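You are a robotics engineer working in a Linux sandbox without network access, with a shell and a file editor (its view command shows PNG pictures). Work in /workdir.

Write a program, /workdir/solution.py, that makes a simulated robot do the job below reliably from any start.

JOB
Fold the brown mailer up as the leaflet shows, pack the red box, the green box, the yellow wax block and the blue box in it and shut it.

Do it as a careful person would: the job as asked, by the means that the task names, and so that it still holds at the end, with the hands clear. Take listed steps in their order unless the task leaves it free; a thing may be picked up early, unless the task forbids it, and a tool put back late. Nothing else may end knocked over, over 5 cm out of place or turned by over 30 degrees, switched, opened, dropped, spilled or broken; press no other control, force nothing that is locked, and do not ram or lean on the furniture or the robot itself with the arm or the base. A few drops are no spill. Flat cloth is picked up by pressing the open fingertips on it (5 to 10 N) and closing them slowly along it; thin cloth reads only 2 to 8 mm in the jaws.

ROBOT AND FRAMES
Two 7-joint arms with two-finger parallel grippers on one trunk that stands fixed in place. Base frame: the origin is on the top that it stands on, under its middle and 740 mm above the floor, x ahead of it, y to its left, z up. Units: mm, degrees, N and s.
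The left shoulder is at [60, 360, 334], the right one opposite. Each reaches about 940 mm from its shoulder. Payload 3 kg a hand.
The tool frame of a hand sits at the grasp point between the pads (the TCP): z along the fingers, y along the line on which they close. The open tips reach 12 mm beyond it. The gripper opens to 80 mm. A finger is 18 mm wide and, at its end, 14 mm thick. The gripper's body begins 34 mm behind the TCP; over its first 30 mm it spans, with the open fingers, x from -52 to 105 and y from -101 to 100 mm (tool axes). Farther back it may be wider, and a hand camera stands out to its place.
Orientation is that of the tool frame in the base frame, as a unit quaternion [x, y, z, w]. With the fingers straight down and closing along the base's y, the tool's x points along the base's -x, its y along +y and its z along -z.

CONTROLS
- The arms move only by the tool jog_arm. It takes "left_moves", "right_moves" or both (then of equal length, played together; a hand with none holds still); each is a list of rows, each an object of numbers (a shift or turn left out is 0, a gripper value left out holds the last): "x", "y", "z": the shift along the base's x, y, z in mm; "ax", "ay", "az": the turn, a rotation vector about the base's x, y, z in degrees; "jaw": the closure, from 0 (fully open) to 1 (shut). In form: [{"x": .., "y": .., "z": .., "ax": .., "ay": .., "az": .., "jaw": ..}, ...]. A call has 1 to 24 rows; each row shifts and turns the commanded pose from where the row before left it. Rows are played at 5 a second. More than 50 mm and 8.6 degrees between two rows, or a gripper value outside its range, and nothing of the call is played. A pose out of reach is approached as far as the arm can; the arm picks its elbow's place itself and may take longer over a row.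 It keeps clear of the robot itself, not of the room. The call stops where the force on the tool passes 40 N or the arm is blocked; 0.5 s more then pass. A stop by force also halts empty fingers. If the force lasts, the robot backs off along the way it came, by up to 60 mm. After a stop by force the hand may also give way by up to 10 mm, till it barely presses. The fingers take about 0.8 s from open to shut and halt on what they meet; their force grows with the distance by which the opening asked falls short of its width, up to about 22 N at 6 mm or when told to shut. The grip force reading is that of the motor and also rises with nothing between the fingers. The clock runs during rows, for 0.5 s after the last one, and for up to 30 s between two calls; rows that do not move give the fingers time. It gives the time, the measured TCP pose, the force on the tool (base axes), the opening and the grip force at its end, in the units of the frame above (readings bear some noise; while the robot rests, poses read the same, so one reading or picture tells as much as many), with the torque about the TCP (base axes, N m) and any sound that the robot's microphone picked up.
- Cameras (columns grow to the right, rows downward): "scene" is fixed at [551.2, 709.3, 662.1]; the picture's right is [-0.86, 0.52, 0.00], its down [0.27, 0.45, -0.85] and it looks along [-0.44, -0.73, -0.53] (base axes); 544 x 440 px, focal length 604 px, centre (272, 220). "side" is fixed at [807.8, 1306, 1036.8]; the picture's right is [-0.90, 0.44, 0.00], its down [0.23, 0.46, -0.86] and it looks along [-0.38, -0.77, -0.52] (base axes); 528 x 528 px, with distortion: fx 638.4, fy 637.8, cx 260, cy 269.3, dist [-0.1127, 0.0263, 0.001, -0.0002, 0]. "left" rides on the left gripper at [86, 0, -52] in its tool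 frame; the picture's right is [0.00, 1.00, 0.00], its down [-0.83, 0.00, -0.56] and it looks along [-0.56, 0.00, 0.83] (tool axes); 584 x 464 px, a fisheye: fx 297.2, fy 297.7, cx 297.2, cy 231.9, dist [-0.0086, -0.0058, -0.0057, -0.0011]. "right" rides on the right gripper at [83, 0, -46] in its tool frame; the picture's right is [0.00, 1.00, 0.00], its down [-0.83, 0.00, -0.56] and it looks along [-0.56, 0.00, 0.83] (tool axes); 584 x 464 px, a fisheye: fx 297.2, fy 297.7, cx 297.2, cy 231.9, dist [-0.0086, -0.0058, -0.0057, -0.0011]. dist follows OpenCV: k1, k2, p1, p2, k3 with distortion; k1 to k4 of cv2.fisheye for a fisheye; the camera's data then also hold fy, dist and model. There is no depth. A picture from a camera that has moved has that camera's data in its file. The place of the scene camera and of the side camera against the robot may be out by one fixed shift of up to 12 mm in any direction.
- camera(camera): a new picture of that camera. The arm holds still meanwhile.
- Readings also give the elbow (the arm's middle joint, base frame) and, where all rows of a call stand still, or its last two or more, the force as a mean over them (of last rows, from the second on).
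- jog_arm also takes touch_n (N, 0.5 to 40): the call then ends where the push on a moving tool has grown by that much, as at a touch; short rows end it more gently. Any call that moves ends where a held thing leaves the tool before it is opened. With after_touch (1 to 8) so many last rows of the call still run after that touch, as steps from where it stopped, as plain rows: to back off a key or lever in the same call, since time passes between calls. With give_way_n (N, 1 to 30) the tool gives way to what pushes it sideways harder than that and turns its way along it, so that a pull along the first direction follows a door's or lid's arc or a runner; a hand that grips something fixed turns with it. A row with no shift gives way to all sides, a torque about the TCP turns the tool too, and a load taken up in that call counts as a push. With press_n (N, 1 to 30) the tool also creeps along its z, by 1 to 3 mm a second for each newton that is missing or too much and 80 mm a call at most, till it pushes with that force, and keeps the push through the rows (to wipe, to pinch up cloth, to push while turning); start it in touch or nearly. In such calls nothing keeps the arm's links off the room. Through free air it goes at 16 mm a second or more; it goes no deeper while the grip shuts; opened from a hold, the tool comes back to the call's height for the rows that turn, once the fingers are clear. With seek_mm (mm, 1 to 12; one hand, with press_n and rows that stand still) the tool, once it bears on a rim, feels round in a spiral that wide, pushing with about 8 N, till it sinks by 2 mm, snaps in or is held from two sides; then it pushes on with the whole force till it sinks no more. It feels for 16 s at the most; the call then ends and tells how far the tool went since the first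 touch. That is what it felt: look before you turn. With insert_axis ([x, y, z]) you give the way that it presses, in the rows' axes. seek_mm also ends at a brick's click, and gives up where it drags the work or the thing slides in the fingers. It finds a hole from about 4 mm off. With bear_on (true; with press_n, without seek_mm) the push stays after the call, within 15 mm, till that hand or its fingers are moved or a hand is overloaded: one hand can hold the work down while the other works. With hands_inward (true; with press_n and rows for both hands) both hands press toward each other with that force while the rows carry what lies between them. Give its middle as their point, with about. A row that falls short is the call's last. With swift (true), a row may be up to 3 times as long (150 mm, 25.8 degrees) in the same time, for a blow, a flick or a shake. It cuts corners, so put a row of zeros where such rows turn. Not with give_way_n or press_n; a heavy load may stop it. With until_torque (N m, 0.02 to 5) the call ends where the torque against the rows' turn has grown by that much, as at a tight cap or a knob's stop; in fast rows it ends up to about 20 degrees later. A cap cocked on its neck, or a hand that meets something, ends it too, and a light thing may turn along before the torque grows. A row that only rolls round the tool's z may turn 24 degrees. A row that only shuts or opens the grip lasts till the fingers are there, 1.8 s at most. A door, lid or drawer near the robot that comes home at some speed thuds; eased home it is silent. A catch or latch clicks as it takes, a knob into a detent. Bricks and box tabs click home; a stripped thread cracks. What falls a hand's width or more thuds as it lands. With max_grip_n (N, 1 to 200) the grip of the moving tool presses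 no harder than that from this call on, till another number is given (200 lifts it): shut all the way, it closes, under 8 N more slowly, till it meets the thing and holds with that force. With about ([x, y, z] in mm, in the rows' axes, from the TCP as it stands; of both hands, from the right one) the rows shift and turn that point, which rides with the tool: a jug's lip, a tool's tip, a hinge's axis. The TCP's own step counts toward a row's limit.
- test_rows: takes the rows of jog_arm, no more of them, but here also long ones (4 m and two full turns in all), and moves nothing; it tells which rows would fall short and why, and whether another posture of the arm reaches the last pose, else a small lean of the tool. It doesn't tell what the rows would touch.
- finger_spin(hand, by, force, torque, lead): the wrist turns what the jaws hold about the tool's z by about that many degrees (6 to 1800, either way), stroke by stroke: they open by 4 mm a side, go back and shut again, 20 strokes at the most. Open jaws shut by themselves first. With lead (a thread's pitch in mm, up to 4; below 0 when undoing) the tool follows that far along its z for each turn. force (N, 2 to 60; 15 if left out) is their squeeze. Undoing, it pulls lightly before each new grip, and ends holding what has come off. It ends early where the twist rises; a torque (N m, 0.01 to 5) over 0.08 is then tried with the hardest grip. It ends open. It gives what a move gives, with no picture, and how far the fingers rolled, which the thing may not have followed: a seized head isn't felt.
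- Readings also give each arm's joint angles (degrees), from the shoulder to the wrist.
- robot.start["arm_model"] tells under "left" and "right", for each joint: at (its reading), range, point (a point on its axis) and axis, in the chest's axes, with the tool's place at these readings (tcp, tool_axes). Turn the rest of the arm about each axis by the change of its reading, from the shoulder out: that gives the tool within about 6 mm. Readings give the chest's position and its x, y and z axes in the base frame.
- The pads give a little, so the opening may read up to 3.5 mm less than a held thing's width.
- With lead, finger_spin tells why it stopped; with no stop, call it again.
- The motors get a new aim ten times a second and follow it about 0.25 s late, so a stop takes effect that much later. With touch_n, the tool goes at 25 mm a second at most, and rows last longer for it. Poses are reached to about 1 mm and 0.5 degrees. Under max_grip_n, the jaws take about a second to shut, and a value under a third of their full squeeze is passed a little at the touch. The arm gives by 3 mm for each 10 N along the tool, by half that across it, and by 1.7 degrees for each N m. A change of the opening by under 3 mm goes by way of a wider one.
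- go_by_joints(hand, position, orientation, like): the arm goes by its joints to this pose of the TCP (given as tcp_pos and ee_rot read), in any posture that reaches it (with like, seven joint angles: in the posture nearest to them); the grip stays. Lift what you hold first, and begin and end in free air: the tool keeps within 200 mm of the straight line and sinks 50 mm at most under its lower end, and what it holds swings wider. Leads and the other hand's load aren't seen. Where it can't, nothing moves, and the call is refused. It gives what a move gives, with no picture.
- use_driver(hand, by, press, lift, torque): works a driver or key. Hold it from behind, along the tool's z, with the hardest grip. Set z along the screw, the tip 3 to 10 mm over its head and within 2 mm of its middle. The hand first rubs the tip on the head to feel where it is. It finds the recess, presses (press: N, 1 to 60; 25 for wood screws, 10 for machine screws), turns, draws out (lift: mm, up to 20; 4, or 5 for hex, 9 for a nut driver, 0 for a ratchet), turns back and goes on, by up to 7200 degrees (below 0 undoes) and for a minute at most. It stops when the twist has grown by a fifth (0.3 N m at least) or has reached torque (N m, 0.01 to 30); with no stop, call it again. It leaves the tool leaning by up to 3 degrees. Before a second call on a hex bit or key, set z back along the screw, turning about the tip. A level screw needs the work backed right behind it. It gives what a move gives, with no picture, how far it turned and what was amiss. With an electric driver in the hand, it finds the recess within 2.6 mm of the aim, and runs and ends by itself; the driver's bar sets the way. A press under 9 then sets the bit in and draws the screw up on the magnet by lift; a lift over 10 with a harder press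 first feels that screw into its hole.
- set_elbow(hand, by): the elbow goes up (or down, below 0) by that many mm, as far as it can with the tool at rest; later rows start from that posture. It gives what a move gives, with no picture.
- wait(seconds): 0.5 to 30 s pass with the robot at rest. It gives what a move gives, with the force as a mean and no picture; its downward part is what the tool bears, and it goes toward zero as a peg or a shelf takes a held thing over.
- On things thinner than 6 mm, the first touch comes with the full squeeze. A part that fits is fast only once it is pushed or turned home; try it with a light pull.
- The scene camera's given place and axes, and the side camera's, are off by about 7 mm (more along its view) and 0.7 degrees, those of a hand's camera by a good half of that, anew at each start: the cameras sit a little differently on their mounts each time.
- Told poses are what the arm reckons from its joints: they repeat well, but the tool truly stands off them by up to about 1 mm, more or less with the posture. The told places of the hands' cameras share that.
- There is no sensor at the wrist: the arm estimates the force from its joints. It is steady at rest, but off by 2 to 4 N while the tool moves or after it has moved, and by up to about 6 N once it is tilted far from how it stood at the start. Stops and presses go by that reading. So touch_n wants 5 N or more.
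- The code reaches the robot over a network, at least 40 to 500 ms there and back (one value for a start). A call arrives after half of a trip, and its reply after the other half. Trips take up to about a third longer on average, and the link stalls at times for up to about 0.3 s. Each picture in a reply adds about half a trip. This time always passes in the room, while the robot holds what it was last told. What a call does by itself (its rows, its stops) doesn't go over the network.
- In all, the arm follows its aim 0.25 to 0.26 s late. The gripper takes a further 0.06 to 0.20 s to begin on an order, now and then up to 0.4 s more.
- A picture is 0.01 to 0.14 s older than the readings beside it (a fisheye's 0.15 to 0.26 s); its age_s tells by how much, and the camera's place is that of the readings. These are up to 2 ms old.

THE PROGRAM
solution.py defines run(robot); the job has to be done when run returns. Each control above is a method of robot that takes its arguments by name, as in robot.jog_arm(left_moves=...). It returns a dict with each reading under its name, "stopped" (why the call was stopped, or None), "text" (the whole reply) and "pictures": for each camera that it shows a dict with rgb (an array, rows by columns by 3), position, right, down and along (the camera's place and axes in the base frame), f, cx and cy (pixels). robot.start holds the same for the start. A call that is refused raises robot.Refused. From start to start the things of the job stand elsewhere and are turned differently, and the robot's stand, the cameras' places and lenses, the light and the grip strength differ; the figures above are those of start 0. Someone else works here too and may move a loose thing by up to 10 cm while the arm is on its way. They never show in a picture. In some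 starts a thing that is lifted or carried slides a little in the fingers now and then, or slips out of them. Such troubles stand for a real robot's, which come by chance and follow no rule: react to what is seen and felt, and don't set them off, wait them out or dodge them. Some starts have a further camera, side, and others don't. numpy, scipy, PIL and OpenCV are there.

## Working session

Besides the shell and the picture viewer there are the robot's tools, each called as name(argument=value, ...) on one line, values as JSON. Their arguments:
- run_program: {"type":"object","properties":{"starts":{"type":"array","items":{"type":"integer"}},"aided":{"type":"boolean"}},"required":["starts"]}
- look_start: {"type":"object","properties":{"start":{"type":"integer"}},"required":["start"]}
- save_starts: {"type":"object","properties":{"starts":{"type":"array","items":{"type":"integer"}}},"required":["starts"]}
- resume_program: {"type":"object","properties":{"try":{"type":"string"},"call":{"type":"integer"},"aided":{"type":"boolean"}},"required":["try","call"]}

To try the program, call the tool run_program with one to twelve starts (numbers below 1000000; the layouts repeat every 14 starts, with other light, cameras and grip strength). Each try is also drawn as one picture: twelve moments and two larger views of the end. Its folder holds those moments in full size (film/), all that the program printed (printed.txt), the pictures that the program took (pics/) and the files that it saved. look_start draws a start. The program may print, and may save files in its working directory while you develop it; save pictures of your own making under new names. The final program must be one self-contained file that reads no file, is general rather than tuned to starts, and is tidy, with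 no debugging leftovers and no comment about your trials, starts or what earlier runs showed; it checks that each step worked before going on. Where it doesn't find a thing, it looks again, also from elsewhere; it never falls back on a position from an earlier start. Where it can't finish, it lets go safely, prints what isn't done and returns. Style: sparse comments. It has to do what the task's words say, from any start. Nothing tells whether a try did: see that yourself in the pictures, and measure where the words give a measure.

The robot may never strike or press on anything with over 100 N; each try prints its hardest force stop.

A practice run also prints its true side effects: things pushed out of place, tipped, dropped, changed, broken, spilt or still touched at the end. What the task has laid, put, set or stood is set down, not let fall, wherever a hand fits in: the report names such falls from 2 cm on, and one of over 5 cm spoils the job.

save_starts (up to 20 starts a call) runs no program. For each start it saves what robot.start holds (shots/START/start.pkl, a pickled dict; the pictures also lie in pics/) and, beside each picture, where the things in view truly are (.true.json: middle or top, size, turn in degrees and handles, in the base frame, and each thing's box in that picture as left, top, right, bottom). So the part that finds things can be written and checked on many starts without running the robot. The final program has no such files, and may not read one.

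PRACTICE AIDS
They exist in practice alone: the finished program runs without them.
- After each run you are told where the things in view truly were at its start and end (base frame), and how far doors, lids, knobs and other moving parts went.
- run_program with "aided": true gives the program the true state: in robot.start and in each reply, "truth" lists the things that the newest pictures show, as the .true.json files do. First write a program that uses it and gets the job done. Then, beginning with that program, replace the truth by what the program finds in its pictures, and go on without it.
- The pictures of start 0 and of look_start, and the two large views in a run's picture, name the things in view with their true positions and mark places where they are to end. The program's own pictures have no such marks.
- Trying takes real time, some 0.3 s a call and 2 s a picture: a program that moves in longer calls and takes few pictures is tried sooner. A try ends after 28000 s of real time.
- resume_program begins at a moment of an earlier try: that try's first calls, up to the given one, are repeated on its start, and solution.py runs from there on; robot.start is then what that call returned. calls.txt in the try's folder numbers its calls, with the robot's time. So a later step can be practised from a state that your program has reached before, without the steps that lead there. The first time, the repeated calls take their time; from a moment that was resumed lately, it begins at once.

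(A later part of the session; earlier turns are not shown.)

```bash
cd /workdir && ls && wc -l *.py
```

```text
__pycache__
a.txt
b.txt
cam.py
col.py
core.py
dev.py
job.py
job_old1.py
kin.py
lib.py
m.sh
mock.py
model.py
mont.py
opt.py
pics
runs
s_fold.py
shots
solution.py
st.py
start0
t.py
v
   22 cam.py
   34 col.py
  396 core.py
   97 dev.py
  322 job.py
  246 job_old1.py
   43 kin.py
   47 lib.py
   51 mock.py
  100 model.py
   10 mont.py
   33 opt.py
   34 s_fold.py
   26 solution.py
   34 st.py
   22 t.py
 1517 total
```

```bash
cd /workdir && cat core.py
```

```text
import cv2
import numpy as np
from scipy.optimize import least_squares
from scipy.spatial import cKDTree
from scipy.spatial.transform import Rotation as Rot

# Everything is reckoned in a frame in which the mailer lies on the -y side: the
# arm on that side is NEAR, the other one FAR. The arms are mirror images.
NEAR, FAR = 0, 1
FLIP = np.array([1.0, -1.0, 1.0])
UP = np.array([0.0, 0.0, 1.0])
TIP = 12.0


class Failed(Exception):
    pass


def vec(*a):
    return np.array(a, float)


def unit(a):
    return a / (np.linalg.norm(a, axis=-1, keepdims=True) + 1e-12)


def sin(a):
    return np.sin(np.radians(a))


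def cos(a):
    return np.cos(np.radians(a))


def wrap(a, period=360.0):
    return (a + period / 2) % period - period / 2


def turn(axis, angle):
    i, j = [(1, 2), (2, 0), (0, 1)][axis]
    R = np.zeros(np.shape(angle) + (3, 3))
    R[..., axis, axis] = 1
    R[..., i, i] = R[..., j, j] = cos(angle)
    R[..., j, i] = sin(angle)
    R[..., i, j] = -R[..., j, i]
    return R


def hand(heading, lean=0.0, toward=0.0):
    """Fingers down, camera toward `heading`, wrist leaning toward `toward`."""
    tilt = turn(2, toward) @ turn(1, lean) @ turn(2, -toward)
    return tilt @ turn(2, heading) @ np.diag([1.0, -1.0, -1.0])


def rotvec(R):
    return Rot.from_matrix(R).as_rotvec(degrees=True)


def mirrored(p, R):
    return p * FLIP, R * np.outer(FLIP, FLIP)


def between(start, path, step, angle):
    """Cuts a path of (position, rotation, opening) into short steps."""
    out = []
    for goal in path:
        (p, R, g), (p1, R1, g1) = start, goal
        w = rotvec(R1 @ R.T)
        n = max(1, int(np.ceil(max(np.linalg.norm(p1 - p) / step, np.linalg.norm(w) / angle,
                                   abs(g1 - g) / 20) - 1e-6)))
        for f in np.arange(1, n + 1) / n:
            out.append((p + f * (p1 - p), Rot.from_rotvec(f * w, degrees=True).as_matrix() @ R,
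                        g + f * (g1 - g)))
        start = goal
    return out


# ---------------------------------------------------------------- arm model

SHOULDER = vec(60, -360, 334)
OFFSETS = np.array([[0, 0, 0], [0, 0, 0], [0, 0, 316], [82.5, 0, 0], [-82.5, 0, 384], [0, 0, 0],
                    [-88, 0, 207]])
LOW = vec(-164, -99, -164, 6, -164, -33, -209)
HIGH = vec(164, 99, 164, 174, 164, 179, 119)
CAPSULES = [
    (0, (0, 0, -200), (0, 0, -100), 72), (0, (0, -75, 0), (0, 75, 0), 64),
    (0, (0, 0, -130), (0, -70, 0), 60), (1, (0, 70, 0), (0, 0, 130), 57),
    (1, (0, 0, 130), (0, 0, 230), 57), (2, (0, 0, -80), (82, 55, 0), 55),
    (3, (0, -60, 0), (0, 60, 0), 52), (3, (0, -55, 0), (-82, 0, 80), 55),
    (3, (-82, 0, 80), (-82, 0, 170), 57), (4, (0, 30, -200), (0, 85, -120), 35),
    (4, (0, 85, -120), (0, 85, -20), 35), (4, (0, 0, 0), (0, 80, 0), 50),
    (5, (0, 0, 0), (-88, 0, 0), 47), (5, (-88, 0, -40), (-88, 0, 60), 46),
    (6, (0, 0, -132), (0, -85, -132), 24), (6, (0, -80, -56), (0, 80, -56), 23),
    (6, (0, -72, -76), (0, 72, -76), 29), (6, (-34, 0, -60), (-34, 0, -74), 22),
    (6, (30, 0, -92), (80, 0, -70), 8), (6, (90, 0, -58), (90, 0, -58), 20)]
TRUNK = [((0, 0, 0), (0, 0, 45), 52), ((-85, 0, 110), (30, 0, 110), 30),
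         ((0, 0, 110), (-160, 0, 1020), 19), ((-150, 0, 1050), (-150, 0, 1050), 90)]
TRUNK += [((60, y, z), (60, y, z), 102) for y in (-360, 360) for z in (20, 70, 110)]


class Bench:
    """What bounds the work: the middle and facing of the leaflet's foot, and the edge of the goods' board."""
    leaflet, board = (900.0, 0.0, 0.0), (70.0, 0.0)

    @classmethod
    def room(cls, c):
        x, y, z = np.moveaxis(c, -1, 0)
        depth, along, _ = np.moveaxis((c - vec(*cls.leaflet[:2], 0)) @ turn(2, cls.leaflet[2]), -1, 0)
        leaflet = np.maximum.reduce([0.58 * z - 0.81 * depth, np.abs(along) - 215, z - 270])
        beside = np.maximum(cls.board[0] + cls.board[1] * x - y, x - 320)
        goods = np.minimum(np.maximum(beside, z - 12), np.maximum(beside + 20, z - 32))
        return np.minimum.reduce([np.where(z > 5, leaflet, 99), goods, 0.58 * z + 0.81 * (x + 230), max(690, cls.leaflet[0] + 240) - x,
                                  800 - np.abs(y), np.maximum(700 - z, 330 - np.abs(x - 100))])


def beads(a, b, r):
    n = int(np.ceil(np.linalg.norm(np.subtract(b, a)) / (0.8 * r))) + 1
    return [(*c, r) for c in np.linspace(a, b, n)]


BALLS = np.array([(link, *b) for link, *c in CAPSULES for b in beads(*c)])
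BALL_LINK, BALL_R = BALLS[:, 0].astype(int), BALLS[:, 4]
TRUNK_BALLS = np.array([b for c in TRUNK for b in beads(*c)])


def links(q):
    """Origins and axes of the near arm's links; the last is the tool frame."""
    p, R = SHOULDER + np.zeros((len(q), 3)), np.eye(3)
    ps, Rs = [], []
    for i in range(7):
        p = p + R @ OFFSETS[i]
        R = R @ turn(1 if i % 2 else 2, q[:, i])
        ps.append(p)
        Rs.append(R)
    return np.stack(ps, 1), np.stack(Rs, 1)


def tool_pose(arm, q):
    ps, Rs = links(q[None])
    return mirrored(ps[0, 6], Rs[0, 6]) if arm == FAR else (ps[0, 6], Rs[0, 6])


def solve(arm, p, R, q, rounds):
    """Least-motion inverse kinematics from each of the postures q."""
    if arm == FAR:
        p, R = mirrored(p, R)
    for k in range(rounds + 1):
        ps, Rs = links(q)
        e = np.c_[(p - ps[:, 6]) / 300, np.radians(rotvec(R @ Rs[:, 6].transpose(0, 2, 1)))]
        done = np.abs(e).max(1) < 1e-3
        if k == rounds or done.all():
            return q, done
        axes = np.stack([Rs[:, i, :, 1 if i % 2 else 2] for i in range(7)], 1)
        Jt = np.concatenate([np.cross(axes, ps[:, 6:] - ps) / 300, axes], 2)
        gram = Jt.transpose(0, 2, 1) @ Jt + 1e-3 * np.eye(6)
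        dq = np.degrees(Jt @ np.linalg.solve(gram, e[..., None]))[..., 0]
        q = np.clip(q + dq / np.maximum(1, np.abs(dq).max(1, keepdims=True) / 25), LOW, HIGH)


def body(arm, q, gap):
    """Balls that cover the arm, the four on the fingers last."""
    ps, Rs = links(q)
    fingers = [(0, s * (gap / 2 + y), z) for s in (-1, 1) for y, z in ((6, 2), (15, -22))]
    link = np.r_[BALL_LINK, [6] * 4]
    c = ps[:, link] + (Rs[:, link] @ np.r_[BALLS[:, 1:4], fingers][..., None])[..., 0]
    return c * FLIP if arm == FAR else c, np.r_[BALL_R, [11] * 4], link


def gap_between(c, r, c2, r2):
    d2 = (c ** 2).sum(-1)[..., None] + (c2 ** 2).sum(-1)[..., None, :] - 2 * c @ np.swapaxes(c2, -1, -2)
    return (np.sqrt(np.maximum(d2, 0)) - r[:, None] - r2).min((-1, -2))


def clearance(arm, q, gap, others=None, things=None):
    """Least distance from the robot, the bounds of the work space and the things."""
    c, r, link = body(arm, q, gap)
    outer, inner = link >= 5, link <= 1
    d = np.minimum(gap_between(c[:, link >= 2], r[link >= 2], TRUNK_BALLS[:, :3], TRUNK_BALLS[:, 3]),
                   gap_between(c[:, link >= 4], r[link >= 4], c[:, inner], r[inner]))
    if others is not None:
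        d = np.minimum(d, gap_between(c, r, *others))
    z = c[..., 2]
    d = np.minimum(d, (Bench.room(c) - r).min(1) + 5)
    d = np.minimum(d, (z - r)[:, (link >= 2) & (link < 6)].min(1) - 30)
    if things is not None:
        near = things.query(c[:, link >= 3], distance_upper_bound=120)[0] - r[link >= 3]
        d = np.minimum.reduce([d, near.min(1), (z - r)[:, outer].min(1) - 25])
    return d


def swivel(q):
    """How far the elbow is swung out of the upright plane."""
    return np.degrees(np.arcsin(np.abs(links(q)[1][:, 3, 2, 1])))


def postures(arm, path, others=None, things=None, hint=None):
    """Ways for the arm to follow the path, the best first: (room, joint angles)."""
    x, y, _ = path[0][0] * (FLIP if arm == FAR else 1) - SHOULDER
    seeds = vec(*[(np.degrees(np.arctan2(y, x)) - swing, 15 + abs(swing) / 4, swing, 135, twist, 40, roll)
                  for swing in (-75, -50, -25, 0, 25, 50, 75) for twist in (-50, 0, 50)
                  for roll in (-150, -45, 60)])
    q, ok = solve(arm, *path[0][:2], seeds, 25)
    q = q[ok & (np.abs(q[:, 2]) < 65) & (swivel(q) < 45) & (links(q)[0][:, 3, 2] > 480)]
    q = q[np.sort(np.unique(np.round(q / 12), axis=0, return_index=True)[1])]
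    room, trail = np.full(len(q), 30.0), q[:, None]
    for p, R, g in path[:1] + between(path[0], path[1:], 40, 15):
        if len(q):
            q1, ok = solve(arm, p, R, q, 6)
            ok &= np.abs(q1 - q).max(1) < 40
            slack = (np.minimum(q1 - LOW, HIGH - q1) * vec(2, 2, 2, 6, 2, 2, 2)).min(1)
            room = np.minimum.reduce([room, slack, clearance(arm, q1, g, others)])
            if things is not None:
                c, r, link = body(arm, q1, g)
                upper = (link >= 3) & (link <= 5)
                near = things.query(c[:, upper], distance_upper_bound=100)[0] - r[upper]
                room = np.minimum(room, near.min(1))
            q, room, trail = q1[ok], room[ok], np.concatenate([trail, q1[:, None]], 1)[ok]
    if not len(q):
        return []
    merit = room - 0.15 * (swivel(trail[:, 0]) + swivel(q)) - 0.01 * np.abs(np.diff(trail, axis=1)).sum((1, 2))
    if hint is not None:
        merit -= 0.02 * np.abs(trail[:, 0] - hint).max(1)
    return [(room[i], trail[i]) for i in np.argsort(-merit)]


def route(arm, q0, q1, gap, others, things, margin=24):
    """Postures that lead from q0 to q1 on straight lines in joint space."""
    ends = clearance(arm, np.array([q0, q1]), gap, others, things)

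    def free(a, b):
        q = np.linspace(a, b, int(np.abs(b - a).max() / 2.5) + 2)
        need = np.minimum(margin, np.minimum(ends[0] - 3 + 0.6 * np.abs(q - q0).max(1),
                                             ends[1] - 3 + 0.6 * np.abs(q - q1).max(1)))
        p = links(q)[0][:, 6]
        if (np.linalg.norm(p - np.linspace(p[0], p[-1], len(p)), axis=1).max() > 170
                or p[:, 2].min() < min(p[0, 2], p[-1, 2]) - 40):
            return False
        return all((clearance(arm, q[k::4], gap, others, things) >= need[k::4]).all()
                   for k in range(min(4, len(q))))

    if free(q0, q1):
        return [q1]
    rng = np.random.default_rng(1)
    trees = [[q0]], [[q1]]
    for k in range(500):
        via = q0 + rng.uniform(-0.1, 1.1) * (q1 - q0) + rng.normal(0, rng.uniform(5, 20 + k / 6), 7)
        via = np.clip(via - vec(0, 8, 0, 8, 0, 0, 0), LOW + 6, HIGH - 6)
        if (abs(via[1]) > 50 or swivel(via[None])[0] > 35
                or clearance(arm, via[None], gap, others, things)[0] < 28):
            continue
        joined = []
        for tree in trees:
            nearest = min(tree, key=lambda way: np.abs(way[-1] - via).max())
            for way in tree[:1] + [nearest] * (len(nearest) > 1):
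                if free(way[-1], via):
                    tree.append(way + [via])
                    joined.append(way)
                    break
        if len(joined) == 2:
            return joined[0][1:] + [via] + joined[1][::-1]
    return route(arm, q0, q1, gap, others, things, margin / 2) if margin > 6 else None


# ---------------------------------------------------------------- the robot

class Arms:
    def __init__(self, robot, mirror):
        self.robot, self.reading = robot, robot.start
        self.names = ("left", "right") if mirror else ("right", "left")
        self.flip = FLIP if mirror else np.ones(3)
        self.aim = [(*self.pose(a), self.gap(a)) for a in (NEAR, FAR)]
        self.things, self.pressing, self.heard = None, {}, ""

    def read(self, arm, what):
        return np.array(self.reading[f"{self.names[arm]}_{what}"], float)

    def convert(self, p, R):
        return p * self.flip, R * np.outer(self.flip, self.flip)

    def pose(self, arm):
        return self.convert(self.read(arm, "tcp_pos"), Rot.from_quat(self.read(arm, "ee_rot")).as_matrix())

    def joints(self, arm):
        return self.read(arm, "joint angles")

    def gap(self, arm):
        return float(self.read(arm, "finger_gap"))

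    def force(self, arm):
        return self.read(arm, "ft_force") * self.flip

    def balls(self, arm):
        c, r, _ = body(arm, self.joints(arm)[None], self.gap(arm))
        return c[0], r

    def halted(self):
        self.aim = [(*self.pose(arm), self.aim[arm][2]) for arm in (NEAR, FAR)]

    def wait(self, seconds):
        self.reading = self.robot.wait(seconds=seconds)

    def jog(self, arm, steps, **options):
        rows = []
        for p, R, g in steps:
            shift, swing = self.convert(p - self.aim[arm][0], R @ self.aim[arm][1].T)
            values = [*shift, *rotvec(swing), np.clip(1 - g / 80, 0, 1)]
            rows.append(dict(zip(("x", "y", "z", "ax", "ay", "az", "jaw"), map(float, values))))
            self.aim[arm] = p, R, g
        self.reading = self.robot.jog_arm(**{self.names[arm] + "_moves": rows}, **options)
        self.heard += self.reading["text"]
        why = self.reading["stopped"]
        if why:
            self.halted()
        elif "out of reach" in self.reading["text"]:
            if np.linalg.norm(self.pose(arm)[0] - p) > 25:
                why = "fell short"
            self.aim[arm] = (*self.pose(arm), g)
        return why

    def move(self, arm, path, speed=100.0, spin=40.0, jolts=0, **options):
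        """Follows the path in straight lines, going on after so many jolts; False if a touch ended it."""
        while path:
            path = between(self.aim[arm], path, speed / 5, spin / 5)
            why = self.jog(arm, path[:24], **options)
            if not why:
                path = path[24:]
                continue
            if "as was asked" in why:
                return False
            if "force" not in why or jolts == 0:
                raise Failed(f"the {self.names[arm]} arm {why}")
            if 1 - arm in self.pressing:
                self.press(1 - arm, self.pressing[1 - arm])
            jolts -= 1
            path = path[np.argmin([np.linalg.norm(p - self.aim[arm][0]) for p, _, _ in path[:24]]):]
        return True

    def press(self, arm, force):
        for _ in range(3):
            why = self.jog(arm, [self.aim[arm]] * 7, press_n=force, bear_on=True, insert_axis=[0, 0, -1])
            self.aim[arm] = (*self.pose(arm), self.aim[arm][2])
            if not why:
                self.pressing[arm] = force
                return
        raise Failed(f"the {self.names[arm]} arm {why}")

    def shift(self, arm, by, gap=None, **options):
        p, R, g = self.aim[arm]
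        return self.move(arm, [(p + by, R, g if gap is None else gap)], **options)

    def swing(self, arm, q):
        """Goes to the posture by the joints; a last stretch that they refuse is jogged."""
        line = np.linspace(self.joints(arm), q, 17)
        poses = [(*tool_pose(arm, via), self.aim[arm][2]) for via in line]
        for k in (16, 14, 12, 8, 0):
            position, axes = self.convert(*poses[k][:2])
            try:
                self.reading = self.robot.go_by_joints(
                    hand=self.names[arm], position=position.tolist(),
                    orientation=Rot.from_matrix(axes).as_quat().tolist(), like=line[k].tolist())
            except self.robot.Refused:
                continue
            self.aim[arm] = poses[k]
            if self.reading["stopped"]:
                self.halted()
                raise Failed(f"the {self.names[arm]} arm {self.reading['stopped']}")
            break
        self.move(arm, poses[k + 1:], speed=200)

    def go(self, arm, q):
        way = route(arm, self.joints(arm), q, self.gap(arm), self.balls(1 - arm), self.things)
        for via in way or []:
            self.swing(arm, via)
        return way is not None

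    def approach(self, arm, *paths):
        """Brings the hand to the start of the first path that leaves the arm room, and returns it."""
        options = []
        for path in paths:
            ways = postures(arm, path, self.balls(1 - arm), self.things, self.joints(arm))
            options += [(room - 3 * rank, trail[0], path) for rank, (room, trail) in enumerate(ways[:3]) if room > 0]
            if ways and ways[0][0] > 15:
                break
        for _, q, path in sorted(options, key=lambda option: -option[0])[:4]:
            if self.go(arm, q):
                if abs(self.aim[arm][2] - path[0][2]) > 1:
                    self.move(arm, path[:1])
                return path
        raise Failed(f"the {self.names[arm]} arm finds no free way")

    def picture(self, camera):
        name = camera if isinstance(camera, str) else self.names[camera]
        return self.framed(self.robot.camera(camera=name)["pictures"][name])

    def framed(self, picture):
        return {**picture, **{k: np.array(picture[k]) * self.flip for k in ("position", "right", "down", "along")}}
```

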